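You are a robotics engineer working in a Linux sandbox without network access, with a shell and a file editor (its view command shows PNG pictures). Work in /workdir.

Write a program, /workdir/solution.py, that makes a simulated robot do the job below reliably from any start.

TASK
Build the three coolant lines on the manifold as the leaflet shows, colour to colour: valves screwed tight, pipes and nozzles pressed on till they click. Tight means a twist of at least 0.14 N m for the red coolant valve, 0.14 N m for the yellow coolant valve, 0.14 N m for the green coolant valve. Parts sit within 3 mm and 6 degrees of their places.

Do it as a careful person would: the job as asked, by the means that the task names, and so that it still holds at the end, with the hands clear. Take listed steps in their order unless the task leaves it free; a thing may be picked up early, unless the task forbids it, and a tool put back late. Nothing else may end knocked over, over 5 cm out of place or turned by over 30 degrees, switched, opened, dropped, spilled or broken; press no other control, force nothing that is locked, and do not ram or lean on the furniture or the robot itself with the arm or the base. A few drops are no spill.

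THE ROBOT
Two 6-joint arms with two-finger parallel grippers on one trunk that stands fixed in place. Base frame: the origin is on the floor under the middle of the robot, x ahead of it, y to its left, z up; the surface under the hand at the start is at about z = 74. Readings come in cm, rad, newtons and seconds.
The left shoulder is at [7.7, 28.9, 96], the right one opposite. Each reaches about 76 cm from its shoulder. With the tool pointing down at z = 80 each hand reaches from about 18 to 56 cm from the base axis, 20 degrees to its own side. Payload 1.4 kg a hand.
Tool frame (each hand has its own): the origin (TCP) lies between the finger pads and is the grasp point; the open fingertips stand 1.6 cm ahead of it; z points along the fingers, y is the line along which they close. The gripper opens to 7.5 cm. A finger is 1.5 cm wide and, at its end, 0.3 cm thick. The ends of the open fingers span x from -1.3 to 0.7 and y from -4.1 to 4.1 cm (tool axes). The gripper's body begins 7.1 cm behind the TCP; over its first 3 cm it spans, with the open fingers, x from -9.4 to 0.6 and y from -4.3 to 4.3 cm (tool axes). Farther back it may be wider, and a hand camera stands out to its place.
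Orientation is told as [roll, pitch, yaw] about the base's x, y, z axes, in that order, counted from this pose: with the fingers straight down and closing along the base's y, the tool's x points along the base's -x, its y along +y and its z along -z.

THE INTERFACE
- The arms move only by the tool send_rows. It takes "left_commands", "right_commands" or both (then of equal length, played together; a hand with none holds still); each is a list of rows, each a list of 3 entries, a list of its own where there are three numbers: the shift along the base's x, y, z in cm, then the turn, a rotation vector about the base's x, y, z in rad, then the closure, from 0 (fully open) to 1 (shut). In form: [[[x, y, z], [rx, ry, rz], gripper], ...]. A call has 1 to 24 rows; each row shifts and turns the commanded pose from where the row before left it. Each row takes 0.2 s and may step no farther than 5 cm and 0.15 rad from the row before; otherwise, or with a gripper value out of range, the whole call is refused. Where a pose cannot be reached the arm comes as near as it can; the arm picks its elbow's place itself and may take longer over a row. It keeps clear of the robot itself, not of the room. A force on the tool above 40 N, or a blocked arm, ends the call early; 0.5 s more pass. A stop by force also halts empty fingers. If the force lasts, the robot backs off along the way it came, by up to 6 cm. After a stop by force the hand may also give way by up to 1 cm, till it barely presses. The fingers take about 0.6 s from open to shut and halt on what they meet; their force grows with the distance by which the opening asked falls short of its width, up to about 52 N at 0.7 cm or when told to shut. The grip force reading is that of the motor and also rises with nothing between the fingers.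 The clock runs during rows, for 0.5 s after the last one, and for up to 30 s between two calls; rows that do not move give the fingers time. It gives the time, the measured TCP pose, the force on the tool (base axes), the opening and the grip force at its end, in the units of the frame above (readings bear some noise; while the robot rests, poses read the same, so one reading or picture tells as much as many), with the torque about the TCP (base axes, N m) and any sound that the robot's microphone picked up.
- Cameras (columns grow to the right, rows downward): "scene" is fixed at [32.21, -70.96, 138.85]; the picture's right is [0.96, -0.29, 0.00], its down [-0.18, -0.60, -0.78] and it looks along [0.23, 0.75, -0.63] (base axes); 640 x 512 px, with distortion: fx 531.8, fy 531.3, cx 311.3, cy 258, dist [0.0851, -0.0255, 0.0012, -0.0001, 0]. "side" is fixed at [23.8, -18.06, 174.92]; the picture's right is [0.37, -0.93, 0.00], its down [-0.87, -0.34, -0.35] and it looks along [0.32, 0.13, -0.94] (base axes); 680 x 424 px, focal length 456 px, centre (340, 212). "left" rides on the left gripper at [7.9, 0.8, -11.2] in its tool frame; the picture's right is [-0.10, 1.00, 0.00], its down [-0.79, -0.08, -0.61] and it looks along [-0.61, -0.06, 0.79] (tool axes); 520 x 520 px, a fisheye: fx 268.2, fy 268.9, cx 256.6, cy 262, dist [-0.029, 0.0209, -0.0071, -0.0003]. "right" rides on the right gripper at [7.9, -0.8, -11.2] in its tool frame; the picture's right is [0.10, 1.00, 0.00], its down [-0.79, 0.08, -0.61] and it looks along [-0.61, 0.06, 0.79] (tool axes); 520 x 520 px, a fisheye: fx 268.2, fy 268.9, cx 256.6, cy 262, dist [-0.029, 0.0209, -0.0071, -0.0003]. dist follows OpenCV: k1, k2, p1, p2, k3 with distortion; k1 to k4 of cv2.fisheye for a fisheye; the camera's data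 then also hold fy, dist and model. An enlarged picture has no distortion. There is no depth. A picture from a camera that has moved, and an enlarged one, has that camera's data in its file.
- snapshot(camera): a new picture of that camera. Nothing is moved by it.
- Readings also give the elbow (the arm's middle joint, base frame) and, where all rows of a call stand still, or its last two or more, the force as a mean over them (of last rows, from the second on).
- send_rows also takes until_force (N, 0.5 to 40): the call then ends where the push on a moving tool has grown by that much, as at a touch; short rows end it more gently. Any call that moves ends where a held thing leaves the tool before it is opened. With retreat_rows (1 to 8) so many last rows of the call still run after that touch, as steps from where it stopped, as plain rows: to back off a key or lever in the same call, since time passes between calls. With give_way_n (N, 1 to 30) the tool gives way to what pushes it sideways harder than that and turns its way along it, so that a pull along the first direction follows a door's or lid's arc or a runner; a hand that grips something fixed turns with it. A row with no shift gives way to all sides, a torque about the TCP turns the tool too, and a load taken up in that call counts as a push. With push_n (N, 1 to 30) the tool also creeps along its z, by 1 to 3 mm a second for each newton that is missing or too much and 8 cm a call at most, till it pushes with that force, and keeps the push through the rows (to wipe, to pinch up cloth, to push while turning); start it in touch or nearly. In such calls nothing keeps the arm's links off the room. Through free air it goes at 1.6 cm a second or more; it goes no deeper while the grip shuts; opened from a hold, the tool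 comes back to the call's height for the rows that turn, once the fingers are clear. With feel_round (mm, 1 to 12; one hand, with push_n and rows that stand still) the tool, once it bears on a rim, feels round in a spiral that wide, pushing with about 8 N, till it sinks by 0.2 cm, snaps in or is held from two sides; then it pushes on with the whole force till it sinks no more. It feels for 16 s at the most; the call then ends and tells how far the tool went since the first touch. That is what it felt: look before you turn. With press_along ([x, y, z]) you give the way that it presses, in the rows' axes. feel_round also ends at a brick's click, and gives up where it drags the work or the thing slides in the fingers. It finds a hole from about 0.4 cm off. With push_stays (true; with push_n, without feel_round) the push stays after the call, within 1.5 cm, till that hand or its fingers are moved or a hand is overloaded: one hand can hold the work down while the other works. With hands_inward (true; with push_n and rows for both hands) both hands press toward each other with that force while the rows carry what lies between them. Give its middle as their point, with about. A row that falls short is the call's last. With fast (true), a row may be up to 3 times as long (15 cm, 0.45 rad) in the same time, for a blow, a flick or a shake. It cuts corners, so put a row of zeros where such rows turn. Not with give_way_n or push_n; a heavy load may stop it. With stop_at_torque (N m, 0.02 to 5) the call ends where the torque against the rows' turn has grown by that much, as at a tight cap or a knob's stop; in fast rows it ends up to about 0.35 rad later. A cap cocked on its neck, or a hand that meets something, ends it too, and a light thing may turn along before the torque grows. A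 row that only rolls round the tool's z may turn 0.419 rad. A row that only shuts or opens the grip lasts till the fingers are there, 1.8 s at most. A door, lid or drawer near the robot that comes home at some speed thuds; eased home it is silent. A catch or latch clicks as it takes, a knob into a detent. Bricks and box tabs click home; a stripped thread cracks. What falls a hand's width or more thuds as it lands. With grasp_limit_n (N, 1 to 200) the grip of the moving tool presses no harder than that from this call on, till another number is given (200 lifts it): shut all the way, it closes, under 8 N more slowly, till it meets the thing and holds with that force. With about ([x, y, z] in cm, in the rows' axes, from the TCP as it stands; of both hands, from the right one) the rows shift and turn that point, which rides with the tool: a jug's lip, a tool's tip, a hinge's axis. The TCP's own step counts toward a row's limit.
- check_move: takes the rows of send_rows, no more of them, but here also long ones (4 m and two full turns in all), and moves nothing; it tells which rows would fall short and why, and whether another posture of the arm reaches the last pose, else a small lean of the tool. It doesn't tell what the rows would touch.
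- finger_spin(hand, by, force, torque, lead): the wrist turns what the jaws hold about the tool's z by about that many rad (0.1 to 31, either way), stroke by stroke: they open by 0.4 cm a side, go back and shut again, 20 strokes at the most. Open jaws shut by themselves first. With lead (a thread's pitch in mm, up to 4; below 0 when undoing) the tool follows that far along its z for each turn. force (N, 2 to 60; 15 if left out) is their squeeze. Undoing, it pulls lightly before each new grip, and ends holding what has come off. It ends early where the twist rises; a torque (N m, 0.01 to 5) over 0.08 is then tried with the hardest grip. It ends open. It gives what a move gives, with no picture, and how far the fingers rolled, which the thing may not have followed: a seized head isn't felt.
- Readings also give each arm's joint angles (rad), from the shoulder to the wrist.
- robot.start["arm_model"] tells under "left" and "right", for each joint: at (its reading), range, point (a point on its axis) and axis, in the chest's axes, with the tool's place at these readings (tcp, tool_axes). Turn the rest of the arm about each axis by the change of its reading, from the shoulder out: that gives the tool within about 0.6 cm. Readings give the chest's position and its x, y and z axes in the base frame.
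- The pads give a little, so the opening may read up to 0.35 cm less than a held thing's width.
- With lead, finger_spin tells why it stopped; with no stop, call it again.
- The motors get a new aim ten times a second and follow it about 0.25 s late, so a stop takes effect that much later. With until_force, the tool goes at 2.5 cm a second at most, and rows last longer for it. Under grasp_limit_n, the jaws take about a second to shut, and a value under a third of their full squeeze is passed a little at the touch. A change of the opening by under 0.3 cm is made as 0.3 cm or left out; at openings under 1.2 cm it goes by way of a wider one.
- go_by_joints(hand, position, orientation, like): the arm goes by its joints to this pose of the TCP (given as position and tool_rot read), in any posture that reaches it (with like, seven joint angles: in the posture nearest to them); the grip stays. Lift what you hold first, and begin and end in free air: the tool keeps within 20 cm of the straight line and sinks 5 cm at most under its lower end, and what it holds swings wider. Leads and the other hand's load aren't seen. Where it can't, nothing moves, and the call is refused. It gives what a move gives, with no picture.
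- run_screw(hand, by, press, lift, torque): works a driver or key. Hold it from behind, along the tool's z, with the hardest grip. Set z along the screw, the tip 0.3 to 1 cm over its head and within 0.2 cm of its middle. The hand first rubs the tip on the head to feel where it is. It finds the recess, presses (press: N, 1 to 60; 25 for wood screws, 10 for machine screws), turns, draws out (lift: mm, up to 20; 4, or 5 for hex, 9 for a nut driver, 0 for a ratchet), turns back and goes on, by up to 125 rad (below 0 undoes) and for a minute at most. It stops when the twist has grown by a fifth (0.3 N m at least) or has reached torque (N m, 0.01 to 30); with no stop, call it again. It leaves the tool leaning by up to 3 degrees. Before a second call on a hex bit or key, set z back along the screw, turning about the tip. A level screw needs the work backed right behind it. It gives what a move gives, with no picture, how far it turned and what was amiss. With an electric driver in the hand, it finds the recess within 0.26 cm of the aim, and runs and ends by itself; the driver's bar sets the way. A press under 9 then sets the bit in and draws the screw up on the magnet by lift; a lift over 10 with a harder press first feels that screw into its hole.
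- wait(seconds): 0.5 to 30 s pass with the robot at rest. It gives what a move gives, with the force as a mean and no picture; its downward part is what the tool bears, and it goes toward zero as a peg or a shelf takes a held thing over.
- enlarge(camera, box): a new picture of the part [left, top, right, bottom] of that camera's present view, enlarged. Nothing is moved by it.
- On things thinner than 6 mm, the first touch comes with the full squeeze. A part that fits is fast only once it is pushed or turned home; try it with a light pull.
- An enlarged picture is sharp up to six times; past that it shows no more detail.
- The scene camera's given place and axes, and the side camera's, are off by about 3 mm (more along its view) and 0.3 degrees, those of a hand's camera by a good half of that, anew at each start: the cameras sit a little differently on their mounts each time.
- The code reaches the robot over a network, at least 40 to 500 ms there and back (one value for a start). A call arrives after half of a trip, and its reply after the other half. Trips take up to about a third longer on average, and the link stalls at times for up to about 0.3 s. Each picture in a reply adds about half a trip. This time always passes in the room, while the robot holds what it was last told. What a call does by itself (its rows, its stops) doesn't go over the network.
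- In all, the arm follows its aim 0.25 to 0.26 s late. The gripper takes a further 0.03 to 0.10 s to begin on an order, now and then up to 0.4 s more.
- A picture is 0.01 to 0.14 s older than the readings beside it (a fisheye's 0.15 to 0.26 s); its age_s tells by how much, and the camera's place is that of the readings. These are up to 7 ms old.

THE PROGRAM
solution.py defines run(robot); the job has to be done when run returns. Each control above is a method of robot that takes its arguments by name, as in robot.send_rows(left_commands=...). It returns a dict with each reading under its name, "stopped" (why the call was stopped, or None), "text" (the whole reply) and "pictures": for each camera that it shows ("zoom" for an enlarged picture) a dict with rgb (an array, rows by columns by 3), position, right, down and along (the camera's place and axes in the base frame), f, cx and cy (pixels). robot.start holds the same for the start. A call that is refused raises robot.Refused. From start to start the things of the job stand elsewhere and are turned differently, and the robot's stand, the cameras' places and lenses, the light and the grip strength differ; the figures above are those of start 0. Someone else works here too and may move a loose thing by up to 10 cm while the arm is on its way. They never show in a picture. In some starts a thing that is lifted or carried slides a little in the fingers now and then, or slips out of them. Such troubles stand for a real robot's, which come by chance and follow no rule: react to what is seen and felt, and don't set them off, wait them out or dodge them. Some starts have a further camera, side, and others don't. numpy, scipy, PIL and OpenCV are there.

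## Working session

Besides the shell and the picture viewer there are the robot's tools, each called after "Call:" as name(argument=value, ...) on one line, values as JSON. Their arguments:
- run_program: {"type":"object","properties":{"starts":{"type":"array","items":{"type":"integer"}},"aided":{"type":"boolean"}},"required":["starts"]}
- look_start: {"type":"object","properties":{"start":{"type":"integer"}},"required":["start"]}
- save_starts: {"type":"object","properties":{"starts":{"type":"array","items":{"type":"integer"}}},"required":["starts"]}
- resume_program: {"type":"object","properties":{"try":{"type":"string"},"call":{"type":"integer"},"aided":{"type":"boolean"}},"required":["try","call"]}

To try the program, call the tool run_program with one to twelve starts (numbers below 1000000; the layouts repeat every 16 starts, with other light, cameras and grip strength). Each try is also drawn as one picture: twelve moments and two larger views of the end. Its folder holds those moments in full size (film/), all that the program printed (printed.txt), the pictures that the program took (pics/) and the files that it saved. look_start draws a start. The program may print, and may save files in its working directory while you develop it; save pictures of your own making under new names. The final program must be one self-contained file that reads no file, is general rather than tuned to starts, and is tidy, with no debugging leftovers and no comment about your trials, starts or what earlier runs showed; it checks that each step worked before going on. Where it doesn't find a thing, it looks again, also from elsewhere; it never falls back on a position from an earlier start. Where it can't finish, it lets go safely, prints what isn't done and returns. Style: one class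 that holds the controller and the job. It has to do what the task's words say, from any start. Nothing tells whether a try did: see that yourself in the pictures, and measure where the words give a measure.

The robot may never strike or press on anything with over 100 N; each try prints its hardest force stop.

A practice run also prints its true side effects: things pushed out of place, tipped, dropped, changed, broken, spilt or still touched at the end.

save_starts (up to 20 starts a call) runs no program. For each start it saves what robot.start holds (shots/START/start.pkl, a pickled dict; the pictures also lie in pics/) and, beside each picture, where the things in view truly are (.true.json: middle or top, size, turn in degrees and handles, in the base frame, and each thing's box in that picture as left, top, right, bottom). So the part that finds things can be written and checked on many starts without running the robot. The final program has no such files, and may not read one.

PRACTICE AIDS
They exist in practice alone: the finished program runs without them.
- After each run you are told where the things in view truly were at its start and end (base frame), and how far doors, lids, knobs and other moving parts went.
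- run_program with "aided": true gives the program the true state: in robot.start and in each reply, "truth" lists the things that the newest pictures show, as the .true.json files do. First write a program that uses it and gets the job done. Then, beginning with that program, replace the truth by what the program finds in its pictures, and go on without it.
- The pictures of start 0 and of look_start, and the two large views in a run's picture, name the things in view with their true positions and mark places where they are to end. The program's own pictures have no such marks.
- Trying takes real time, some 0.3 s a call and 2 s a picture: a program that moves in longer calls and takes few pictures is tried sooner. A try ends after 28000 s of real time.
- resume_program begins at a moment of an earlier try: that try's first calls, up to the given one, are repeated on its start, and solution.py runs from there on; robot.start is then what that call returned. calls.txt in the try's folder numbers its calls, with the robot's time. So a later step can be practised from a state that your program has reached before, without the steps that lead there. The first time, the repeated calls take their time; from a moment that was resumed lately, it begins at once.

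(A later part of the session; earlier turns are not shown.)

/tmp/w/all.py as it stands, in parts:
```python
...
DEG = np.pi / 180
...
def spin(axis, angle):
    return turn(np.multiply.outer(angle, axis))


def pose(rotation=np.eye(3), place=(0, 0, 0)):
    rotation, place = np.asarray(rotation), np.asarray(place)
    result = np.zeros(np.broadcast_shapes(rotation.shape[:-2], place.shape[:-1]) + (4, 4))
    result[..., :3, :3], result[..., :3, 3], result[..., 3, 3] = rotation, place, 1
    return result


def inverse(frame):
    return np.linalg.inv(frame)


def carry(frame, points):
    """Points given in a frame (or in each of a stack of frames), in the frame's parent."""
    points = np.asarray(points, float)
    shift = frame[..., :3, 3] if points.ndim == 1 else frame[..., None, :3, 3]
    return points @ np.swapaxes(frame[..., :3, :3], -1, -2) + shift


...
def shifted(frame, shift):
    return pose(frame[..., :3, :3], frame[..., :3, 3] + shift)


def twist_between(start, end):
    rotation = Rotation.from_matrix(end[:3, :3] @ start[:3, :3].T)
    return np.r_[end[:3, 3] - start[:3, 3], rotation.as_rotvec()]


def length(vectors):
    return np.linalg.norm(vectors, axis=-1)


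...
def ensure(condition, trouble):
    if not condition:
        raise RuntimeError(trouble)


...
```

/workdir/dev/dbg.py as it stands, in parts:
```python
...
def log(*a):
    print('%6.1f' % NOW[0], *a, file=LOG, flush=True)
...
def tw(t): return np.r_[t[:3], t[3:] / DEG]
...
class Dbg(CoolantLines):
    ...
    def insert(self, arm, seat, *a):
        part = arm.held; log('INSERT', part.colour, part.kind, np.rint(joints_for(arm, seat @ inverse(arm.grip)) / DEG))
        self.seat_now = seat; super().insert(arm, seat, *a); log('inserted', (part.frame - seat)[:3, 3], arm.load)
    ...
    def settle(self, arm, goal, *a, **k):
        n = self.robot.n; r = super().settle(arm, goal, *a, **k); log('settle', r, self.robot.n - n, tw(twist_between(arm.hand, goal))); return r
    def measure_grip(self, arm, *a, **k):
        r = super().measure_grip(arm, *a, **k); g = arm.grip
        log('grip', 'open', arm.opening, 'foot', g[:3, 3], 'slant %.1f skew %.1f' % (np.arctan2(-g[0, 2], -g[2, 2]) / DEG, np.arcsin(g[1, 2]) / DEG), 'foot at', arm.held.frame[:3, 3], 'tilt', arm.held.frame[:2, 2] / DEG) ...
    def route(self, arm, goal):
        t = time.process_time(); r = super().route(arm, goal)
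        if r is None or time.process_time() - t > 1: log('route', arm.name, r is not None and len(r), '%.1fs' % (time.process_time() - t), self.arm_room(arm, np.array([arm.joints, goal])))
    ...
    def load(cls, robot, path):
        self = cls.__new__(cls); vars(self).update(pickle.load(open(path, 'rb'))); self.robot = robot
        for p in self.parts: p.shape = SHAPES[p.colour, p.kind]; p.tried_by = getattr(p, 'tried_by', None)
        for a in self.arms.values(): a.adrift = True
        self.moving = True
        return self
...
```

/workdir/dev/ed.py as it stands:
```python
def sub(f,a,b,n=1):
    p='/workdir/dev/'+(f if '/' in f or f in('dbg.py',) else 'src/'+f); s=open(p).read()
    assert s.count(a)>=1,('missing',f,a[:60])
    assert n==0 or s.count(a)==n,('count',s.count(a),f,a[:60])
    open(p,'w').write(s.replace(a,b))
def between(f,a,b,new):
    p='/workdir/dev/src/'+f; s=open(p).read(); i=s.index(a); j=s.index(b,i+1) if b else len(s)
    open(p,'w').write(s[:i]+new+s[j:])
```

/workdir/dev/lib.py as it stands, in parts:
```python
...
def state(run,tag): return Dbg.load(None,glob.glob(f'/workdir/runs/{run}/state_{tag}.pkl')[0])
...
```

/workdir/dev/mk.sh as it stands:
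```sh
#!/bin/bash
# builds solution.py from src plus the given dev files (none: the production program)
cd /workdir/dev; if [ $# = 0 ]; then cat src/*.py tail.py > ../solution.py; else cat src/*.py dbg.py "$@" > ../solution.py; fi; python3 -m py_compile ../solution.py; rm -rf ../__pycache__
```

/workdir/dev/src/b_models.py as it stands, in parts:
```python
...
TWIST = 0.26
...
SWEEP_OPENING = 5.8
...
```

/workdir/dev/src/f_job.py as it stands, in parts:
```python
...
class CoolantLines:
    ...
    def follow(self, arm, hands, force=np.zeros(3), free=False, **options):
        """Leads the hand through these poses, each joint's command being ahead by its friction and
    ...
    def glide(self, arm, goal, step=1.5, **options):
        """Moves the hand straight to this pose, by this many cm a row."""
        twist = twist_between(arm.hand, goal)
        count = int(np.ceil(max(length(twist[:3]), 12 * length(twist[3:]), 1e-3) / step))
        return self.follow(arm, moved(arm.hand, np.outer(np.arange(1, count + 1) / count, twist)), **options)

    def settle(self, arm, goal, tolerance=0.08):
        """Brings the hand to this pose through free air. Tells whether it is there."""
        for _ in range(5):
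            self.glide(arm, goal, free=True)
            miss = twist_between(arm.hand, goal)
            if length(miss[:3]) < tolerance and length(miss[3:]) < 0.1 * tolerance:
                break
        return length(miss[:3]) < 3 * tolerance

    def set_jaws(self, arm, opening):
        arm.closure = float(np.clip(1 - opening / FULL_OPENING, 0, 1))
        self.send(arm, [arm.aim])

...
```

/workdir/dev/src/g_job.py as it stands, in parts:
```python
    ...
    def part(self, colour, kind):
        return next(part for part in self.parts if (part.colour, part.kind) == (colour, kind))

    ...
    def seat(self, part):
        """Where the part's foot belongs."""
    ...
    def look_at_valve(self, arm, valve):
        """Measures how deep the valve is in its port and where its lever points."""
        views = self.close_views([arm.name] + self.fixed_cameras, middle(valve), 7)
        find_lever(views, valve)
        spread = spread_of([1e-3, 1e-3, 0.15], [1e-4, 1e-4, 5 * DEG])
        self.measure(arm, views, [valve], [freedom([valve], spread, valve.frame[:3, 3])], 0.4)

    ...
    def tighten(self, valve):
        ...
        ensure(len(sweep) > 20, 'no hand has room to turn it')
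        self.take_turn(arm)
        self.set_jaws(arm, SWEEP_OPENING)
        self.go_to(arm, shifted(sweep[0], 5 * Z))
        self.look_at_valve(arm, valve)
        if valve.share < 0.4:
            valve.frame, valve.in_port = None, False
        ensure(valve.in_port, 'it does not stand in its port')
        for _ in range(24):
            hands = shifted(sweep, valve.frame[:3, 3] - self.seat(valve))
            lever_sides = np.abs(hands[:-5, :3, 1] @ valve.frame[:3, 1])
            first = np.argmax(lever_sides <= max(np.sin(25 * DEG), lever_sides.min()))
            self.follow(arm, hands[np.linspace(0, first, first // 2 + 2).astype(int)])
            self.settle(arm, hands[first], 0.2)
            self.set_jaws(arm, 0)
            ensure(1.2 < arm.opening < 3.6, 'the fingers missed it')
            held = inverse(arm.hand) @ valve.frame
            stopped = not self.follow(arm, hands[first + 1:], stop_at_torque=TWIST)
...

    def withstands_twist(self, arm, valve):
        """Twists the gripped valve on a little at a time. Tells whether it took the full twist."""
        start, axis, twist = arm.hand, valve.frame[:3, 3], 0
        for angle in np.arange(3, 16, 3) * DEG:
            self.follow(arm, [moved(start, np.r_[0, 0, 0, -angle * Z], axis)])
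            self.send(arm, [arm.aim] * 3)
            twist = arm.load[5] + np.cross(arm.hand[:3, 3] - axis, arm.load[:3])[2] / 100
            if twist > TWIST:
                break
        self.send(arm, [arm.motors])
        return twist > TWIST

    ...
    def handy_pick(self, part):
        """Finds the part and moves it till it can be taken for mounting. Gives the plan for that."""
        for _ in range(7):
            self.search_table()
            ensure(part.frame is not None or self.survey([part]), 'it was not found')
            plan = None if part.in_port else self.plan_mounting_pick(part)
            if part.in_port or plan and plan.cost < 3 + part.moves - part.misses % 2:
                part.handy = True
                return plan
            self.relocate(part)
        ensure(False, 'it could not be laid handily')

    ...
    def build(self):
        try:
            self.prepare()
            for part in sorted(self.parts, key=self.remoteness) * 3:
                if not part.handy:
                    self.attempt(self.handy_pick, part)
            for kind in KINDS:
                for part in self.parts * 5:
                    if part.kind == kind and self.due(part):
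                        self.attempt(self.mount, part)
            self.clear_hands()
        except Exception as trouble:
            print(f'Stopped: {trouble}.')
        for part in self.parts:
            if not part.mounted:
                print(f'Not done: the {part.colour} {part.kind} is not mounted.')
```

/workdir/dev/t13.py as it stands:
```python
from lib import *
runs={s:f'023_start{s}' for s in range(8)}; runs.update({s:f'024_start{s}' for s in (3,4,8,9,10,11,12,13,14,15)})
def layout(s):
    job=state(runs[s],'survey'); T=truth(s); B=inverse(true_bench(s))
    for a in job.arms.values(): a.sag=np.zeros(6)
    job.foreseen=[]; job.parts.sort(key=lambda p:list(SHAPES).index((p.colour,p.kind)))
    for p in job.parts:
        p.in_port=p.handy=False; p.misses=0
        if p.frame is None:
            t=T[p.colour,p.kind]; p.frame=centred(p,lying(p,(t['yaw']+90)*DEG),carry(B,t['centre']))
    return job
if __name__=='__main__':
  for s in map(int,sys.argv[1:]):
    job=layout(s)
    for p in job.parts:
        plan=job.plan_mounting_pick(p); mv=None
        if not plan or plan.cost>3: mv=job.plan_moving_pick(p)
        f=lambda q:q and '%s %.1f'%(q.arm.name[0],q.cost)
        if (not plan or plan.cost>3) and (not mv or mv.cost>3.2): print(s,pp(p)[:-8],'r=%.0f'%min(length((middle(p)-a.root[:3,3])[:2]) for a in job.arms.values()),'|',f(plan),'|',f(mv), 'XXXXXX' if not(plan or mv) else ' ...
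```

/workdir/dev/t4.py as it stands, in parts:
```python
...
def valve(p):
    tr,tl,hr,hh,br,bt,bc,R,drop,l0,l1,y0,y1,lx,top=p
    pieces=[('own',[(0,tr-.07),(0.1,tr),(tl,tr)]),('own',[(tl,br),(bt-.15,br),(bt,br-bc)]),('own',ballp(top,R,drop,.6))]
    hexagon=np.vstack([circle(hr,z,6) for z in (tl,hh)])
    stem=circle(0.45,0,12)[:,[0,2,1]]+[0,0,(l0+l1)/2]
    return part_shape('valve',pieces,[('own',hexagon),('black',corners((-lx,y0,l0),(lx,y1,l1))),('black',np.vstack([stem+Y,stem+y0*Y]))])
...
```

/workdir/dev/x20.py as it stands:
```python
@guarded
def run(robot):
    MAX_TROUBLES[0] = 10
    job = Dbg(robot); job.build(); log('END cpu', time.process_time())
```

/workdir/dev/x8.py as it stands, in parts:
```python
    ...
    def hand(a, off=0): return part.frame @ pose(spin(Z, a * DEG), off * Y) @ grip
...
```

View /workdir/dev/a.png

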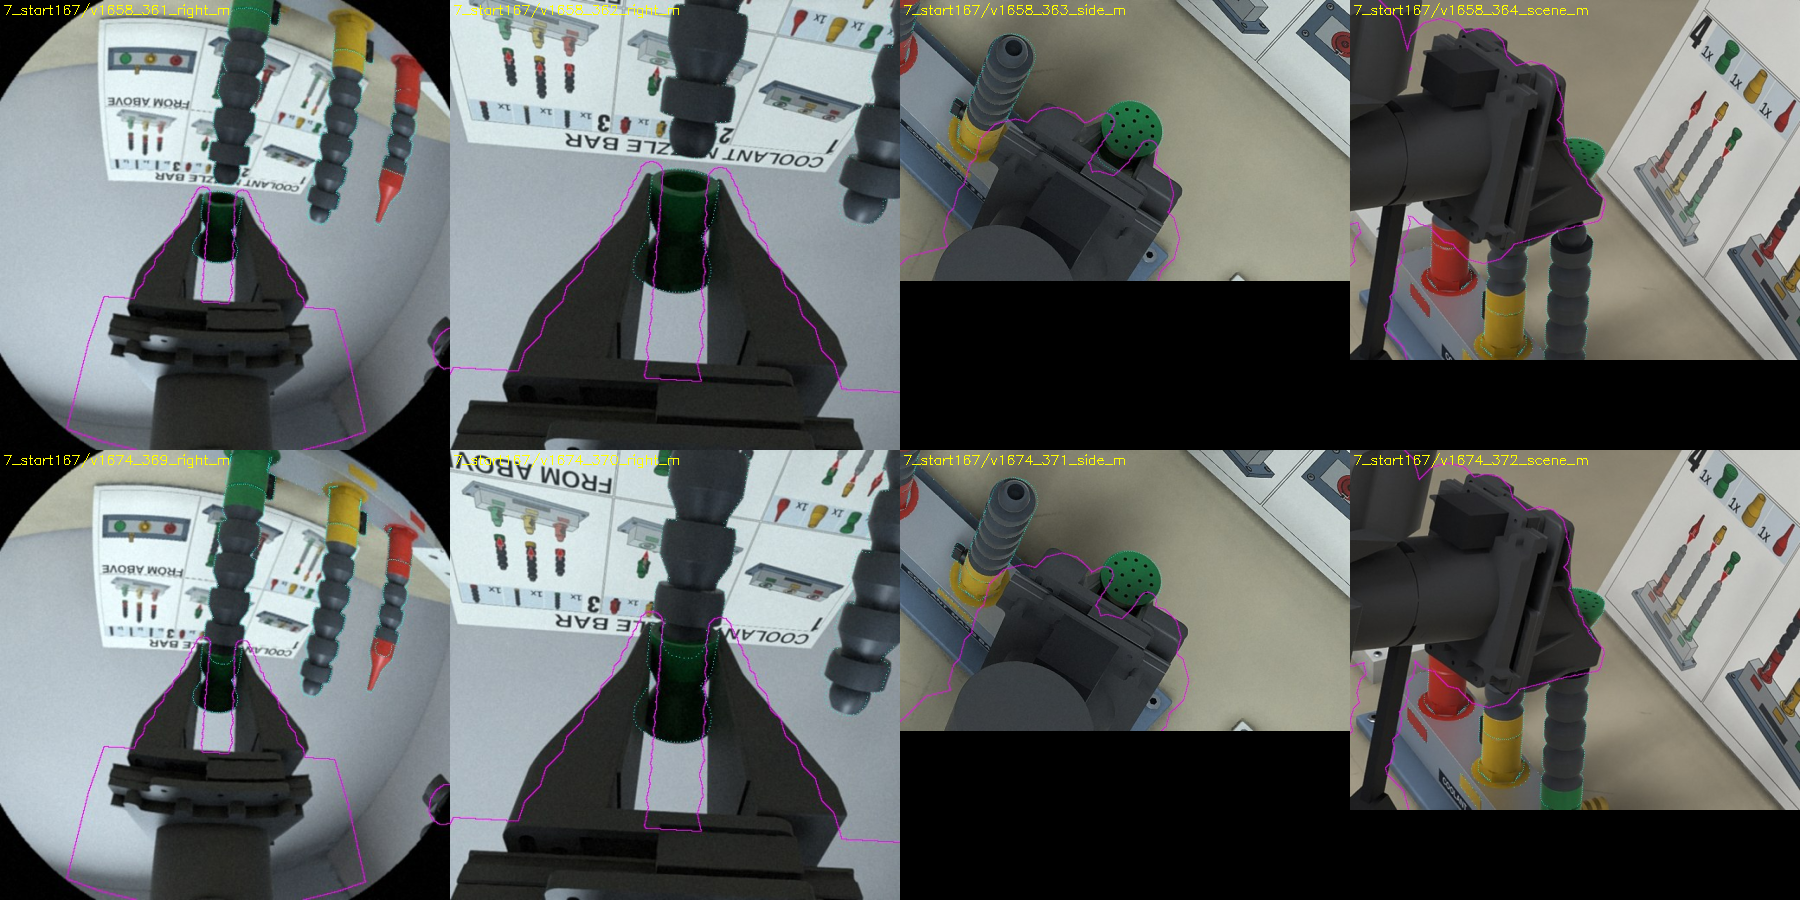

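```bash
cd /workdir/dev; cat src/c_vision.py
```

```text
# ---------------------------------------------------------------- pictures

def given_pose(picture):
    u, _, v = np.linalg.svd(np.array([picture['right'], picture['down'], picture['along']]).T)
    return pose(u @ v, picture['position'])


def make_view(picture, frame, camera):
    return Record(camera=camera, frame=frame, image=np.float32(picture['rgb']),
                  focal=np.array([picture['f'], picture.get('fy', picture['f'])]),
                  centre=np.array([picture['cx'], picture['cy']]), model=picture.get('model'),
                  dist=picture.get('dist'), hidden=np.zeros(picture['rgb'].shape[:2], np.uint8))


def shrunk(view, factor):
    image = cv2.resize(view.image, None, fx=factor, fy=factor, interpolation=cv2.INTER_AREA)
    hidden = cv2.resize(view.hidden, image.shape[1::-1], interpolation=cv2.INTER_NEAREST)
    return Record(**{**vars(view), 'image': image, 'hidden': hidden, 'focal': view.focal * factor,
                     'centre': (view.centre + 0.5) * factor - 0.5})


def distortion(view, square):
    k = view.dist
    terms = k[:4] if view.model == 'fisheye' else (k[0], k[1], k[4], 0)
    return 1 + square * (terms[0] + square * (terms[1] + square * (terms[2] + square * terms[3])))


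def tangential(view, flat):
    x, y, (p, q) = flat[..., 0], flat[..., 1], view.dist[2:4]
    return np.stack([2 * p * x * y + q * (3 * x * x + y * y), p * (x * x + 3 * y * y) + 2 * q * x * y], -1)


def project(view, points):
    local = (points - view.frame[:3, 3]) @ view.frame[:3, :3]
    if view.model == 'fisheye':
        angle = np.minimum(np.arctan2(length(local[..., :2]), local[..., 2]), 1.6)[..., None]
        flat = unit(local[..., :2]) * angle * distortion(view, angle ** 2)
    else:
        flat = np.clip(local[..., :2] / np.maximum(local[..., 2:], 0.05), -8, 8)
        if view.model:
            flat = np.clip(flat, -1.2, 1.2)
            flat = flat * distortion(view, length(flat)[..., None] ** 2) + tangential(view, flat)
    return flat * view.focal + view.centre


def sight(view, pixels):
    """Unit rays through the pixels."""
    flat = seen = (pixels - view.centre) / view.focal
    for _ in range(6 if view.model else 0):
        skew = 0 if view.model == 'fisheye' else tangential(view, flat)
        flat = (seen - skew) / distortion(view, length(flat)[..., None] ** 2)
    size = length(flat)[..., None]
    angle = size if view.model == 'fisheye' else np.arctan(size)
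    return np.concatenate([unit(flat) * np.sin(angle), np.cos(angle)], -1) @ view.frame[:3, :3].T


def at_height(view, pixels, height):
    eye, rays = view.frame[:3, 3], sight(view, pixels)
    return eye + rays * (height - eye[2]) / np.minimum(rays[..., 2:], -1e-3)


def pixels_per_cm(view, point):
    ray = unit(point - view.frame[:3, 3])
    across = unit(np.cross(ray, view.frame[:3, 1]))
    steps = project(view, point + 0.1 * np.array([across, np.cross(ray, across)])) - project(view, point)
    return 10 * length(steps).mean()


def in_sight(view, pixels, covered=None, border=4):
    """Whether the pixels lie in the picture and are not covered (by the robot, if nothing is named)."""
    size = np.array(view.hidden.shape[::-1])
    inside = ((pixels >= border) & (pixels <= size - 1 - border)).all(-1)
    if view.model == 'fisheye':
        inside &= length((pixels - view.centre) / view.focal) < 0.97
    return inside & (sample(view.hidden if covered is None else covered, pixels) == 0)


def grown(layer, radius):
    width = 2 * int(np.clip(round(radius), 1, 25)) + 1
    return cv2.dilate(layer, cv2.getStructuringElement(cv2.MORPH_ELLIPSE, (width, width)))


def sample(layer, pixels):
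    spots = np.clip(np.rint(pixels), 0, np.array(layer.shape[1::-1]) - 1).astype(int)
    return layer[spots[..., 1], spots[..., 0]]


def fill(layer, pixels, value=1):
    hull = cv2.convexHull(np.float32(np.clip(pixels, -1e4, 1e4)))
    cv2.fillConvexPoly(layer, np.int32(np.rint(hull * 16)), value, shift=4)


def fill_ahead(view, layer, points):
    """Fills the outline of those points that lie ahead of the camera."""
    ahead = points[unit(points - view.frame[:3, 3]) @ view.frame[:3, 2] > 0.3]
    if len(ahead) > 2:
        fill(layer, project(view, ahead))


def tone(rgb, name):
    """How strongly colours show the named paint; shading changes the coloured ones but little."""
    r, g, b = rgb[..., 0], rgb[..., 1], rgb[..., 2]
    if name == 'red':
        return (r - np.maximum(g, b)) / (r + 8)
    if name == 'yellow':
        return (np.minimum(r, g) - b - np.maximum(0.6 * r - g, 0)) / (np.maximum(r, g) + 8)
    if name == 'green':
        return 1.3 * (g - np.maximum(r, b)) / (g + 8)
    if name == 'blue':
        return 2.5 * (b - r) / (b + r + 8)
    if name == 'white':
        return 0.6 * np.log(b + 20)
    return -0.6 * np.log((r + g) / 2 + 20)


def paint_map(image, colour):
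    """From 0 to 1, whether each pixel shows a part of this colour."""
    tones = tone(image, colour)
    table = np.clip(np.percentile(tones[::4, ::4], 80), 0.08, 0.3)
    level = {'red': 0.42, 'yellow': 0.25 + 0.75 * table, 'green': 0.27}[colour]
    return np.clip((tones - level) * 6 + 0.5, 0, 1)


def dark_map(image):
    """From 0 to 1, whether each pixel shows the dark grey of a pipe or a lever."""
    table = np.percentile(image[::4, ::4].reshape(-1, 3), 65, axis=0) + 1
    relative = image / table
    plain = np.clip(3 - 6 * np.ptp(relative, axis=-1) / (relative.max(-1) + 0.1), 0, 1)
    dark = np.clip((0.62 - relative[..., 0]) * 5 + 0.5, 0, 1)
    cool = np.clip((relative[..., 2] + 0.05) / (relative[..., 0] + 0.05) * 8 - 8, 0, 1)
    return dark * np.maximum(cool * plain, np.clip(2.5 - 10 * relative[..., 0], 0, 1))


def behind_fixtures(points, eye):
    way = eye - points + 1e-9
    covered = np.zeros(points.shape[:-1], bool)
    for low, high in FIXTURES:
        a, b = (np.add(low, 0.06) - points) / way, (np.subtract(high, 0.06) - points) / way
        enter, leave = np.minimum(a, b).max(-1), np.maximum(a, b).min(-1)
        covered |= (np.maximum(enter, 0) < leave) & (enter < 1)
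    return covered


def draw_part(view, shape, frame):
    """A picture of the numbers (from 1) of the part's pieces, and each piece's corners in it."""
    layer = np.zeros(view.hidden.shape, np.uint8)
    solids = [carry(frame, vertices) for _, vertices in shape.solids]
    outlines = [project(view, vertices) for vertices in solids]
    for i in np.argsort([-length(vertices.mean(0) - view.frame[:3, 3]) for vertices in solids]):
        fill(layer, outlines[i], int(i) + 1)
    return layer, solids, outlines


def silhouette(view, part, border):
    layer = np.uint8(draw_part(view, part.shape, part.frame)[0] > 0)
    return grown(layer, border * pixels_per_cm(view, middle(part))) if layer.any() else layer


def part_outline(view, part, covered):
    """Points where the part's paint ends as seen in the view: places, inward normals and tones."""
    layer, solids, outlines = draw_part(view, part.shape, part.frame)
    paints = np.array(['none'] + [paint for paint, _ in part.shape.solids])
    step = max(0.12 * pixels_per_cm(view, middle(part)), 2)
    found = []
    for i, (vertices, pixels) in enumerate(zip(solids, outlines)):
        hull = cv2.convexHull(np.float32(pixels), returnPoints=False)[:, 0]
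        hull = np.r_[hull, hull[0]]
        sides = np.diff(pixels[hull], axis=0)
        run = np.r_[0, np.cumsum(length(sides))]
        marks = np.arange(step / 2, min(run[-1], 400 * step), step)
        k = np.searchsorted(run, marks) - 1
        share = ((marks - run[k]) / (run[k + 1] - run[k]))[:, None]
        points = vertices[hull[k]] * (1 - share) + vertices[hull[k + 1]] * share
        spots, inward = project(view, points), unit(sides[k] @ [[0, 1], [-1, 0]])
        inward *= np.sign(np.sum((pixels.mean(0) - spots) * inward, 1))[:, None]
        inner, outer = (paints[sample(layer, spots + side * inward)] for side in (2, -2.5))
        paint = paints[i + 1]
        keep = (inner == paint) & ((outer == 'none') | (outer == 'grey') & (paint == 'own'))
        found.append((points[keep], inward[keep],
                      np.full(keep.sum(), part.colour if paint == 'own' else 'grey', 'U6')))
    points, inward, tones = (np.concatenate(column) for column in zip(*found))
    keep = in_sight(view, project(view, points), covered) & ~behind_fixtures(points, view.frame[:3, 3])
    return points[keep], inward[keep], tones[keep]


def fixture_outline(view, covered):
    """The fixtures' edges that the view shows: places, inward normals and tones."""
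    edges, eye = FIXED, view.frame[:3, 3]
    pixels, back = project(view, edges.points), unit(eye - edges.points)
    along = project(view, edges.points + 0.01 * np.cross(edges.inward, edges.faces)) - pixels
    inward = unit(along @ [[0, 1], [-1, 0]])
    inward *= np.sign(np.sum((project(view, edges.points + 0.01 * edges.inward) - pixels) * inward, 1))[:, None]
    keep = (np.sum(back * edges.faces, 1) > 0.15) & (~edges.rims | (np.sum(back * edges.inward, 1) > 0))
    keep &= in_sight(view, pixels, covered) & ~behind_fixtures(edges.points, eye)
    return edges.points[keep], inward[keep], edges.tones[keep]


def outlines_in(view, bodies, parts):
    """The outline of each body, less what the robot and the other parts cover."""
    eye = view.frame[:3, 3]
    covers = [(part, silhouette(view, part, 0.15)) for part in parts]
    result = []
    for body in bodies:
        covered = view.hidden * (body.holder != view.camera)
        for part, cover in covers:
            if body is FIXED or length(middle(part) - eye) < length(middle(body) - eye) - 1e-6:
                covered = covered | cover
        result.append(fixture_outline(view, covered) if body is FIXED else part_outline(view, body, covered))
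    return result


def match_edges(view, points, inward, tones, reach):
    """Seeks each edge along its normal. Gives its offset (px), whether it is there, and the
    offset's change per cm of the point's shift."""
    pixels, steps = project(view, points), np.arange(-reach - 4, reach + 4.1, 0.5)
    line = pixels[:, None] + steps[:, None] * inward[:, None]
    across = (inward @ [[0, 1], [-1, 0]])[:, None]
    colours = sum(cv2.remap(view.image, np.float32(line + side * across), None, cv2.INTER_LINEAR,
                            borderMode=cv2.BORDER_REPLICATE) for side in (-1, 0, 1)) / 3
    profile = np.zeros(line.shape[:2])
    for name in set(tones):
        profile[tones == name] = tone(colours[tones == name], name)
    slope = 2 * gaussian_filter1d(profile, 2.0, axis=1, order=1)
    peak = np.argmax(slope[:, 8:-8] * np.exp(-0.5 * (steps[8:-8] / reach) ** 2), axis=1) + 8
    rows = np.arange(len(peak))
    for _ in range(2):
        peak += np.sign(slope[rows, peak + 1] - slope[rows, peak - 1]).astype(int) * (
            np.maximum(slope[rows, peak + 1], slope[rows, peak - 1]) > slope[rows, peak])
    a, b, c = (slope[rows, peak + k] for k in (-1, 0, 1))
    there = (b >= np.maximum(a, c)) & (b > 0.018)
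    offset = steps[peak] + there * 0.25 * (a - c) / np.minimum(a - 2 * b + c, -1e-9)
    change = project(view, points[:, None] + 1e-3 * np.eye(3)) - pixels[:, None]
    return offset, there, np.sum(change * inward[:, None], -1) / 1e-3


def solve_robustly(rows, values, stiffness, pull):
    """Least squares that discounts outliers, with a Gaussian prior. Gives the step and its
    covariance. Neighbouring edge points err alike, so each counts for less."""
    step = np.zeros(rows.shape[1])
    for width in (8, 4, 2, 1.5, 1.5):
        weights = 0.25 / (1 + ((values - rows @ step) / width) ** 2)
        covariance = np.linalg.inv(rows.T @ (rows * weights[:, None]) + stiffness)
        step = covariance @ (rows.T @ (values * weights) + stiffness @ pull)
    return step, covariance


def middle(part):
    return carry(part.frame, Z * part.shape.length / 2)


def freedom(things, spread, pivot):
    """An unknown twist about the pivot that moves these views and parts together."""
    return Record(things=things, spread=spread, pivot=pivot, twist=np.zeros(6))


def adjust(views, bodies, freedoms, parts, reach):
    """Spends the freedoms on laying the bodies' outlines on the edges in the views, which are
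    sought up to reach (cm) away; blur may widen or narrow each outline a little. Leaves with each
    freedom its twist and the spread that is left, and with each body and view the count and the
    share of its edge points that were found."""
    blurs, size = np.eye(len(views) * len(bodies)), 6 * len(freedoms)
    stiffness = block_diag(*[np.linalg.inv(each.spread) for each in freedoms], blurs)
    for scale in (1, 0.6, 0.3, 0.1, 0.1):
        rows, values, (found, sought) = [stiffness[:0]], [[]], np.zeros((2, len(views), len(bodies)))
        for v, view in enumerate(views):
            for b, (points, inward, tones) in enumerate(outlines_in(view, bodies, parts)):
                if not len(points):
                    continue
                distance = np.median(length(points - view.frame[:3, 3]))
                pixels = int(np.clip(scale * reach * view.focal[0] / distance, 3, 30))
                offset, there, change = match_edges(view, points, inward, tones, pixels)
                noise = np.hypot(0.3 + 0.1 * (pixels - 3), 0.015 * length(change))
                row = [np.c_[change, np.cross(points - each.pivot, change)]
                       * (among(bodies[b], each.things) - among(view, each.things)) for each in freedoms]
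                row.append(np.tile(blurs[v * len(bodies) + b], (len(points), 1)))
                rows.append((np.hstack(row) / noise[:, None])[there])
                values.append((offset / noise)[there])
                found[v, b], sought[v, b] = np.sum(there & (np.abs(offset) < 2.5 * noise)), len(points)
        pull = -np.concatenate([each.twist for each in freedoms] + [0 * blurs[0]])
        steps, covariance = solve_robustly(np.vstack(rows), np.concatenate(values), stiffness, pull)
        for each, step in zip(freedoms, steps[:size].reshape(-1, 6)):
            for thing in each.things:
                thing.frame = moved(thing.frame, step, each.pivot)
            each.twist, each.pivot = each.twist + step, each.pivot + step[:3]
    for i, each in enumerate(freedoms):
        each.left = covariance[6 * i:6 * i + 6, 6 * i:6 * i + 6]
    for things, axis in ((bodies, 0), (views, 1)):
        for thing, count, total in zip(things, found.sum(axis), sought.sum(axis)):
            thing.found, thing.share = count, count / max(total, 25)


def rough_turn(view, parts, angle):
    """The rotation of the view, up to this angle, that lays the fixtures best on its edges."""
    points, inward, tones = outlines_in(view, [FIXED], parts)[0]
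    if len(points) < 40:
        return np.zeros(3)
    ticks = np.arange(-angle, angle, 2 / view.focal[0]) * view.focal[0]
    shifts = np.stack(np.meshgrid(ticks, ticks), -1).reshape(-1, 1, 2)
    pixels, blurred, scores = project(view, points), cv2.GaussianBlur(view.image, (0, 0), 1.3), 0
    for name in set(tones):
        layer, own = tone(blurred, name), tones == name
        inner, outer = (sample(layer, pixels[own] + shifts + side * inward[own]) for side in (2, -2))
        scores = scores + np.clip(inner - outer, -0.1, 0.25).sum(1)
    centre = np.median(pixels, axis=0)
    seen, expected = sight(view, centre + shifts[scores.argmax(), 0]), sight(view, centre)
    return np.cross(seen, expected)


def spread_of(shifts, turns):
    return np.diag(np.r_[np.broadcast_to(shifts, 3), np.broadcast_to(turns, 3)] ** 2)


def ring_maps(view, pixels):
    """For each port colour, its tone at the pixels; zero where they are out of sight."""
    colours = cv2.remap(view.image, np.float32(pixels), None, cv2.INTER_LINEAR)
    return {colour: np.float32(tone(colours, colour) * in_sight(view, pixels)) for colour in PORTS}


def find_ports(view, centre, size, height, headings):
    """Seeks the row of three coloured rings in a square of the level plane at this height. Gives
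    the score and the bench's pose."""
    step = 0.15
    ticks = np.arange(-size, size, step)
    x, y = np.meshgrid(centre[0] + ticks, centre[1] + ticks, indexing='ij')
    maps = ring_maps(view, project(view, np.stack([x, y, np.full_like(x, height)], -1)))
    offsets = np.arange(-17, 18) * step
    radius = np.hypot(*np.meshgrid(offsets, offsets))
    bands = [np.float32(np.abs(radius - r) < 0.25) for r in (1.53, 0.6, 2.25)]
    for colour, layer in maps.items():
        ring, hole, outside = (cv2.filter2D(layer, -1, band / band.sum()) for band in bands)
        maps[colour] = np.pad(cv2.dilate(ring - np.maximum(hole, outside), np.ones((3, 3))), 60)
    best = (0, None)
    for heading in headings:
        scores = []
        for colour, port in PORTS.items():
            i, j = 60 + np.rint(spin(Z, heading) @ port / step).astype(int)[:2]
            scores.append(maps[colour][i:i + len(ticks), j:j + len(ticks)])
        score = np.min(scores, axis=0) * 0.7 + np.sum(scores, axis=0) * 0.1
        spot = np.unravel_index(score.argmax(), score.shape)
        if score[spot] > best[0]:
            best = (score[spot], pose(spin(Z, heading), [x[spot], y[spot], height - PORT_HEIGHT]))
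    return best


def find_leaflet(views):
    """The pose of the leaflet: its white face is sought against what lies around it."""
    ends = np.roll(LEAFLET, -1, axis=0)
    border = np.vstack([np.linspace(a, b, 14)[1:-1] for a, b in zip(LEAFLET, ends)])
    inward = np.repeat(unit(np.roll(ends - LEAFLET, -1, axis=0)), 12, axis=0)
    layers = [cv2.GaussianBlur(tone(view.image, 'white'), (0, 0), 0.8) for view in views]
    best = np.array([18, 0, 0.0])
    for span, counts in (((6, 18, 18 * DEG), (13, 37, 15)), ((1, 1, 2.5 * DEG), (9, 9, 9))):
        grid = best + np.array(list(product(*[np.linspace(-s, s, n) for s, n in zip(span, counts)])))
        frames, scores = pose(spin(Z, grid[:, 2]), grid * [1, 1, 0]), 0
        for view, layer in zip(views, layers):
            inner, outer = (project(view, carry(frames, border + side * inward)) for side in (0.55, -0.55))
            contrast = np.clip(sample(layer, inner) - sample(layer, outer), -0.05, 0.15)
            scores = scores + np.sum(contrast * in_sight(view, inner) * in_sight(view, outer), 1)
        best = grid[scores.argmax()]
    return scores.max(), frames[scores.argmax()]


def lying(part, heading, slope=0.0, roll=0.0):
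    """The attitude of a part whose top points to the heading; a valve's lever is then level."""
    return spin(Z, heading) @ spin(Y, np.pi / 2 - slope - part.shape.slope) @ spin(Z, roll)


def centred(part, rotation, place):
    return pose(rotation, place - rotation[..., 2] * part.shape.length / 2)


def attitudes(part):
    """The ways in which the part can rest, each with the height of its middle."""
    valve, half = part.kind == 'valve', part.shape.length / 2
    ways = [(lying(part, heading, slope, roll), part.shape.height + half * abs(slope) * 0.7)
            for heading in np.arange(0, 360, 10 if half > 3 else 15) * DEG
            for slope in (0, 16 * DEG, -16 * DEG) for roll in ((0, np.pi) if valve else (0,))]
    for heading in np.arange(0, 360, 45 if valve else 360) * DEG:
        ways.append((spin(Z, heading), half + (0 if part.kind == 'nozzle' else 0.65)))
    if part.kind == 'nozzle':
        ways.append((spin(X, np.pi), half))
    return ways


def weigh(view, colour, unknown):
    """Marks where the view can't tell of this colour, and leaves with it the evidence for the
    colour and for dark paint: from -1 (not there) to 1 (there)."""
    view.unknown = unknown | view.hidden
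    view.evidence = [np.float32((2 * layer - 1) * (view.unknown == 0))
                     for layer in (paint_map(view.image, colour), dark_map(view.image))]


def stencils(view, part):
    """Weights for the evidence maps that add up to 1 if the picture shows just this part."""
    layer = draw_part(view, part.shape, part.frame)[0]
    own = np.uint8([False] + [paint == 'own' for paint, _ in part.shape.solids])[layer]
    whole, width, pipe = np.uint8(layer > 0), 0.3 * pixels_per_cm(view, middle(part)), part.kind == 'pipe'
    layers = [(2.0 * own - grown(own, width)) * (2 if pipe else 1),
              whole - own - 0.5 * pipe * (grown(whole, width) - whole)]
    total = sum(np.abs(layer).sum() for layer in layers) + 1e-9
    return [np.float32(layer / total) for layer in layers]


def likeness(view, part):
    """How like the part the view is, from -1 to 1, and the share of the part that it can tell of."""
    weights, axis = stencils(view, part), carry(part.frame, np.outer(part.shape.heights, Z))
    inside = in_sight(view, project(view, axis), 0 * view.hidden).mean()
    return inside * np.array([sum(np.sum(a * b) for a, b in zip(weights, view.evidence)),
                              sum(np.abs(a[view.unknown == 0]).sum() for a in weights)])


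def find_lever(views, valve):
    """Turns the valve about its axis so that its lever covers the most black in the views."""
    turns = np.arange(-180, 180, 10) * DEG
    frames = valve.frame @ pose(spin(Z, turns))
    scores = -0.05 * turns ** 2 - 9 * (carry(frames, [0, LEVER[1][1], 3])[:, 2] < -0.3)
    lever = np.array([False] + [paint == 'black' for paint, _ in valve.shape.solids])
    for view in views:
        view = shrunk(view, min(1, 14 / pixels_per_cm(view, middle(valve))))
        brightness = view.image.max(-1)
        black = np.clip((0.52 - brightness / np.median(brightness)) * 6 + 0.5, 0, 1)
        evidence = (2 * black * (1 - paint_map(view.image, valve.colour)) - 1) * (view.hidden == 0)
        evidence /= pixels_per_cm(view, middle(valve)) ** 2
        scores += [evidence[lever[draw_part(view, valve.shape, frame)[0]]].sum() for frame in frames]
    valve.frame = frames[scores.argmax()]


def placed(thing, frame):
    """A copy of the part or view at another pose."""
    return Record(**{**vars(thing), 'frame': frame})


def stains(view, least):
    """The middle pixels of the weighed colour's patches of at least this many cm2, largest first."""
    _, _, stats, centres = cv2.connectedComponentsWithStats(np.uint8(view.evidence[0] > 0))
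    found = []
    for area, centre in zip(stats[1:, 4], centres[1:]):
        point = at_height(view, centre, 1.5) if area > 5 else None
        if point is not None and box_distance(point * [1, 1, 0] - 2.5 * Z, *TABLE) < -0.5:
            found.append((area / pixels_per_cm(view, point) ** 2, centre))
    return [centre for area, centre in sorted(found, key=lambda stain: -stain[0]) if least < area < 35]


def likely_poses(view, part, pixel, count=4):
    """The best few resting poses of the part whose colour covers about this pixel."""
    factor = min(1, 8 / pixels_per_cm(view, at_height(view, pixel, 1.2)))
    small = shrunk(view, factor)
    pixel, slack, results = (pixel + 0.5) * factor - 0.5, 20, []
    evidence = [np.pad(cv2.resize(layer, None, fx=factor, fy=factor, interpolation=cv2.INTER_AREA), slack)
                for layer in view.evidence]
    for rotation, height in attitudes(part):
        anchor = rotation[:, 2] * (0.7 - part.shape.length / 2) * (part.kind == 'pipe')
        start = at_height(small, pixel, height + anchor[2])
        weights = stencils(small, placed(part, centred(part, rotation, start - anchor)))
        x, y, w, h = cv2.boundingRect(np.uint8((weights[0] != 0) | (weights[1] != 0)))
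        if not w:
            continue
        scores = sum(cv2.matchTemplate(layer[y:y + h + 2 * slack, x:x + w + 2 * slack],
                                       weight[y:y + h, x:x + w], cv2.TM_CCORR)
                     for layer, weight in zip(evidence, weights))
        _, score, _, spot = cv2.minMaxLoc(scores)
        place = at_height(small, pixel + spot - slack, height + anchor[2]) - anchor
        results.append((score, centred(part, rotation, place)))
    chosen = []
    for score, frame in sorted(results, key=lambda result: -result[0]):
        if score > 0.25 and len(chosen) < count and all(
                angle_between(frame[:3, 2], other[:3, 2]) > 25 * DEG for other in chosen):
            chosen.append(frame)
    return chosen


def fitted(views, part, frame, others):
    """A copy of the part, fitted to the views from this resting pose, with a score up to 1."""
    trial, views = placed(part, frame), [placed(view, view.frame) for view in views]
    spread = spread_of([0.5, 0.5, 0.25], [0.03, 0.03, 0.4] if abs(frame[2, 2]) > 0.9 else 0.15)
    slack = [freedom([view], spread_of(0.15, 1e-4), middle(trial)) for view in views[1:]]
    adjust(views, [trial], [freedom([trial], spread, middle(trial))] + slack, others, 0.45)
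    if part.kind == 'valve':
        find_lever(views, trial)
        adjust(views, [trial], [freedom([trial], spread, middle(trial))] + slack, others, 0.3)
    scores, shares = np.transpose([likeness(view, trial) for view in views])
    trial.score = (0.5 * np.max(scores / np.maximum(shares, 0.8)) + 0.3 * scores.sum() / max(shares.sum(), 0.8)
                   + 0.2 * trial.share)
    return trial
```

```bash
cd /workdir/dev; python3 - <<'E'
from ed import *
between('g_job.py',"        for _ in range(24):\n            hands = shifted(sweep","    def withstands_twist",'''        proofs = 0
        for _ in range(24):
            hands = shifted(sweep, valve.frame[:3, 3] - self.seat(valve))
            proofs = proofs + 1 if self.stroke(arm, valve, hands) else 0
            now = np.argmax(hands[:, :3, 1] @ arm.hand[:3, 1])
            self.follow(arm, hands[np.linspace(now, 0, now // 2 + 2).astype(int)], free=True)
            self.look_at_valve(arm, valve)
            if proofs and valve.frame[2, 3] - self.seat(valve)[2] < 0.12 * proofs:
                valve.mounted = True
                return self.glide(arm, shifted(arm.hand, 5 * Z))
            ensure(proofs < 2, 'it is stuck above its seat')
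        ensure(False, 'it does not get tight')

    def stroke(self, arm, valve, hands):
        """Grips the valve clear of its lever, turns it through the rest of these poses of the hand
        and lets go. Tells whether it is tight."""
        lever_sides = np.abs(hands[:-5, :3, 1] @ valve.frame[:3, 1])
        first = np.argmax(lever_sides <= max(np.sin(25 * DEG), lever_sides.min()))
        self.follow(arm, hands[np.linspace(0, first, first // 2 + 2).astype(int)])
        self.settle(arm, hands[first], 0.2)
        self.set_jaws(arm, 0)
        ensure(1.2 < arm.opening < 3.6, 'the fingers missed it')
        held = inverse(arm.hand) @ valve.frame
        stopped = not self.follow(arm, hands[first + 1:], stop_at_torque=TWIST)
        valve.frame = valve.frame @ pose(spin(Z, twist_between(valve.frame, arm.hand @ held)[5]))
        tight = stopped and self.withstands_twist(arm, valve)
        self.set_jaws(arm, SWEEP_OPENING)
        return tight

''')
between('f_job.py',"    def settle(","    def set_jaws",'''    def settle(self, arm, goal, tolerance):
        """Brings the hand to this pose through free air."""
        for tries in range(8):
            self.glide(arm, goal, free=True)
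            miss = twist_between(arm.hand, goal)
            if max(length(miss[:3]), 10 * length(miss[3:])) < (tolerance if tries < 4 else 0.5):
                return
        ensure(False, 'the hand does not get to it')

''')
sub('g_job.py',"self.parts * 5:","self.parts * 6:")
sub('g_job.py',"plan.cost < 3 + part.moves","plan.cost < 2.6 + part.moves")
E
grep -n "settle(" src/*.py; python3 - <<'E'
import json,glob
for f in glob.glob('/workdir/shots/8/pics/*.true.json'):
    print(f,[ (t['name'],t.get('centre'),t.get('yaw')) for t in json.load(open(f))['things'] if 'valve' not in t['name'] and 'pipe' not in t['name'] and 'nozzle' not in t['name']])
E
cat > t21.py <<'E'
from lib import *
job=state('037_start168','10'); f=job.bench@job.leaflet; print(carry(f,[9.65,0,13.3]),np.arctan2(f[1,0],f[0,0])/DEG-90)
E
python3 t21.py
```

```text
src/f_job.py:131:    def settle(self, arm, goal, tolerance):
src/g_job.py:222:        self.settle(arm, shifted(plan.hand, 2.6 * plan.way), 0.15)
src/g_job.py:300:            self.settle(arm, shifted(start, 1.2 * Z), 0.2)
src/g_job.py:330:            self.settle(arm, shifted(seat, (mouth + 1.0) * Z) @ inverse(arm.grip), 0.25)
src/g_job.py:416:        self.settle(arm, hands[first], 0.2)
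/workdir/shots/8/pics/000_side.true.json []
/workdir/shots/8/pics/000_scene.true.json []
/workdir/shots/8/pics/000_right.true.json []
/workdir/shots/8/pics/000_left.true.json []
[ 78.65 -14.21  87.32] -101.44045951012886
```

```bash
cd /workdir/runs/042_start168; ls . film | grep -v "^v0" | head -40; python3 - <<'E'
import cv2,glob,numpy as np
f=sorted(glob.glob('film/*')); a,b=cv2.imread(f[0]),cv2.imread(f[-3] if len(f)>12 else f[-1]); print(f[0],f[-1],a.shape,b.shape)
E
```

```text
.:
calls.txt
film
film.png
log.txt
pics
printed.txt
solution.py
state_11.pkl

film:
00_0s.png
01_26s.png
02_71s.png
03_101s.png
04_129s.png
05_160s.png
06_226s.png
07_285s.png
08_341s.png
09_405s.png
10_563s.png
11_639s.png
film/00_0s.png film/11_639s.png (400, 640, 3) (400, 640, 3)
```

View /workdir/runs/042_start168/film.png

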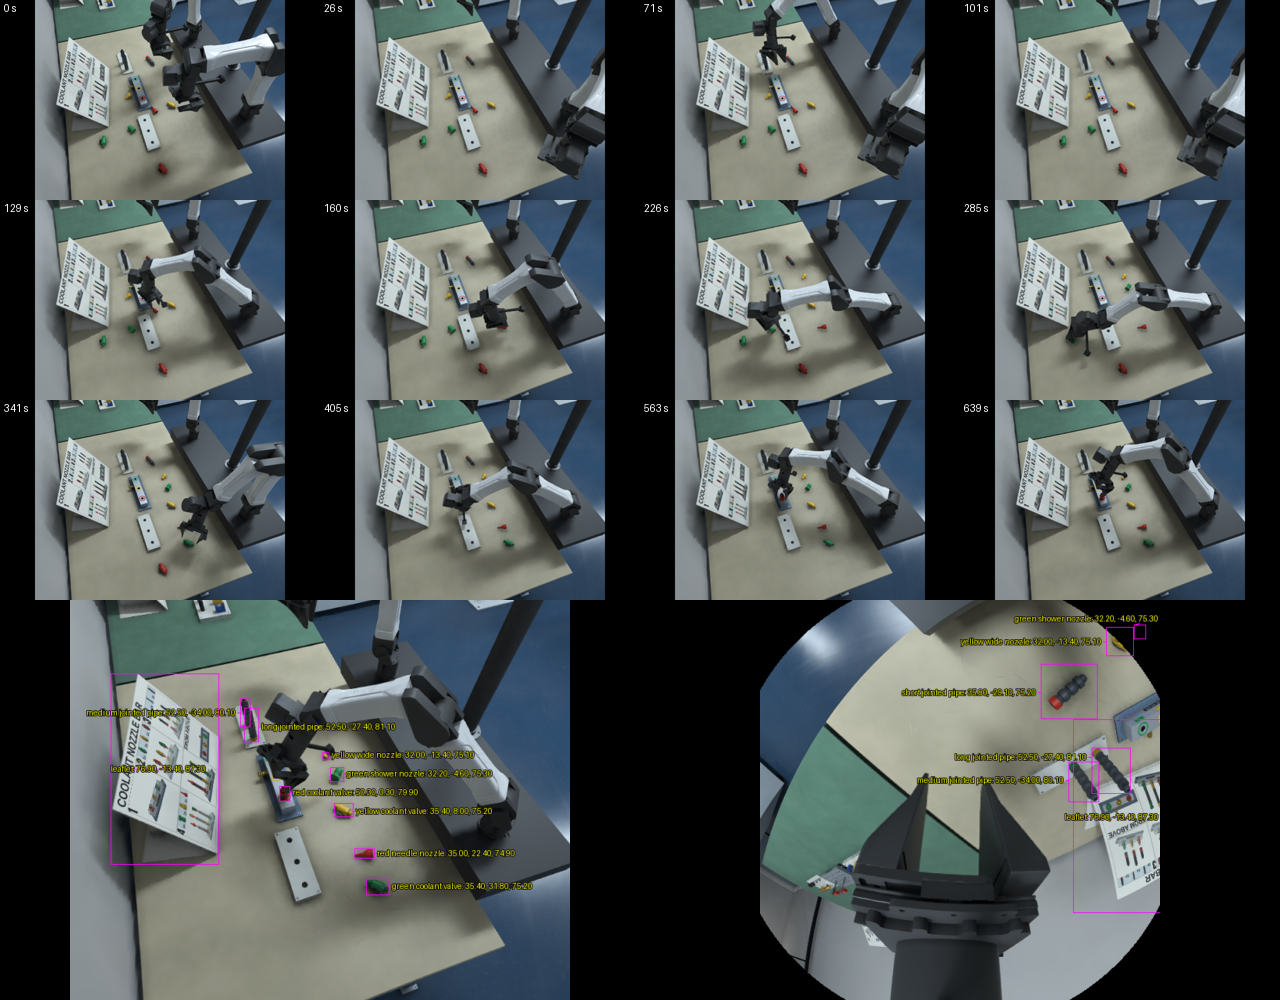

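```bash
cd /workdir/runs/042_start168; python3 - <<'E'
import cv2,glob,numpy as np
f=sorted(glob.glob('film/*')); a=cv2.imread(f[1],0).astype(np.float32)[95:240,110:190]
for g in f:
    b=cv2.imread(g,0).astype(np.float32)[95:240,110:190]
    print(g,np.round(cv2.phaseCorrelate(a.copy(),b.copy())[0],2),np.abs(a-b).mean().round(1))
E
```

```text
film/00_0s.png [-0.08  0.01] 7.4
film/01_26s.png [0. 0.] 0.0
film/02_71s.png [-0.02  0.  ] 1.3
film/03_101s.png [0.01 0.  ] 0.2
film/04_129s.png [-0.01 -0.  ] 1.2
film/05_160s.png [-0.01  0.  ] 0.8
film/06_226s.png [-0. -0.] 1.5
film/07_285s.png [ 0.   -0.01] 1.0
film/08_341s.png [-0.06  0.01] 6.6
film/09_405s.png [-0.01 -0.  ] 6.2
film/10_563s.png [-0.02  0.  ] 6.4
film/11_639s.png [-0.07  0.01] 9.5
```

```bash
cd /workdir/dev; python3 - <<'E'
from ed import *
sub('dbg.py',"n = self.robot.n; r = super().settle(arm, goal, *a, **k); log('settle', r, self.robot.n - n, tw(twist_between(arm.hand, goal))); return r","""n = self.robot.n
        try: super().settle(arm, goal, *a, **k)
        finally: log('settle', self.robot.n - n, tw(twist_between(arm.hand, goal)))
    def set_jaws(self, arm, opening):
        super().set_jaws(arm, opening)
        if opening == 0: log('shut', arm.opening)""")
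sub('dbg.py',"part = arm.held; log('INSERT', part.colour, part.kind,","part = arm.held; log('INSERT', part.colour, part.kind, arm.name, 'lever %.0f' % (np.arctan2(seat[1, 1], seat[0, 1]) / DEG),")
E
sed -i 's/= 10/= 22/' x20.py; ./mk.sh x20.py; python3 t13.py 3 7 2>&1 | tail
```

```text
3 red valve [ 0.82 14.64  1.24] head 176 slope 1 r=39 | None | r 3.5 
3 green valve [28.38 28.08  1.56] head -131 slope 1 r=68 | None | r 12.5 
3 yellow valve [ 7.58 26.98  1.61] head -86 slope -0 r=53 | None | r 3.5 
7 yellow valve [28.89 31.15  1.35] head -103 slope 1 r=74 | None | None XXXXXX
7 yellow nozzle [17.91 33.69  1.2 ] head -75 slope -14 r=63 | None | l 4.3 
```

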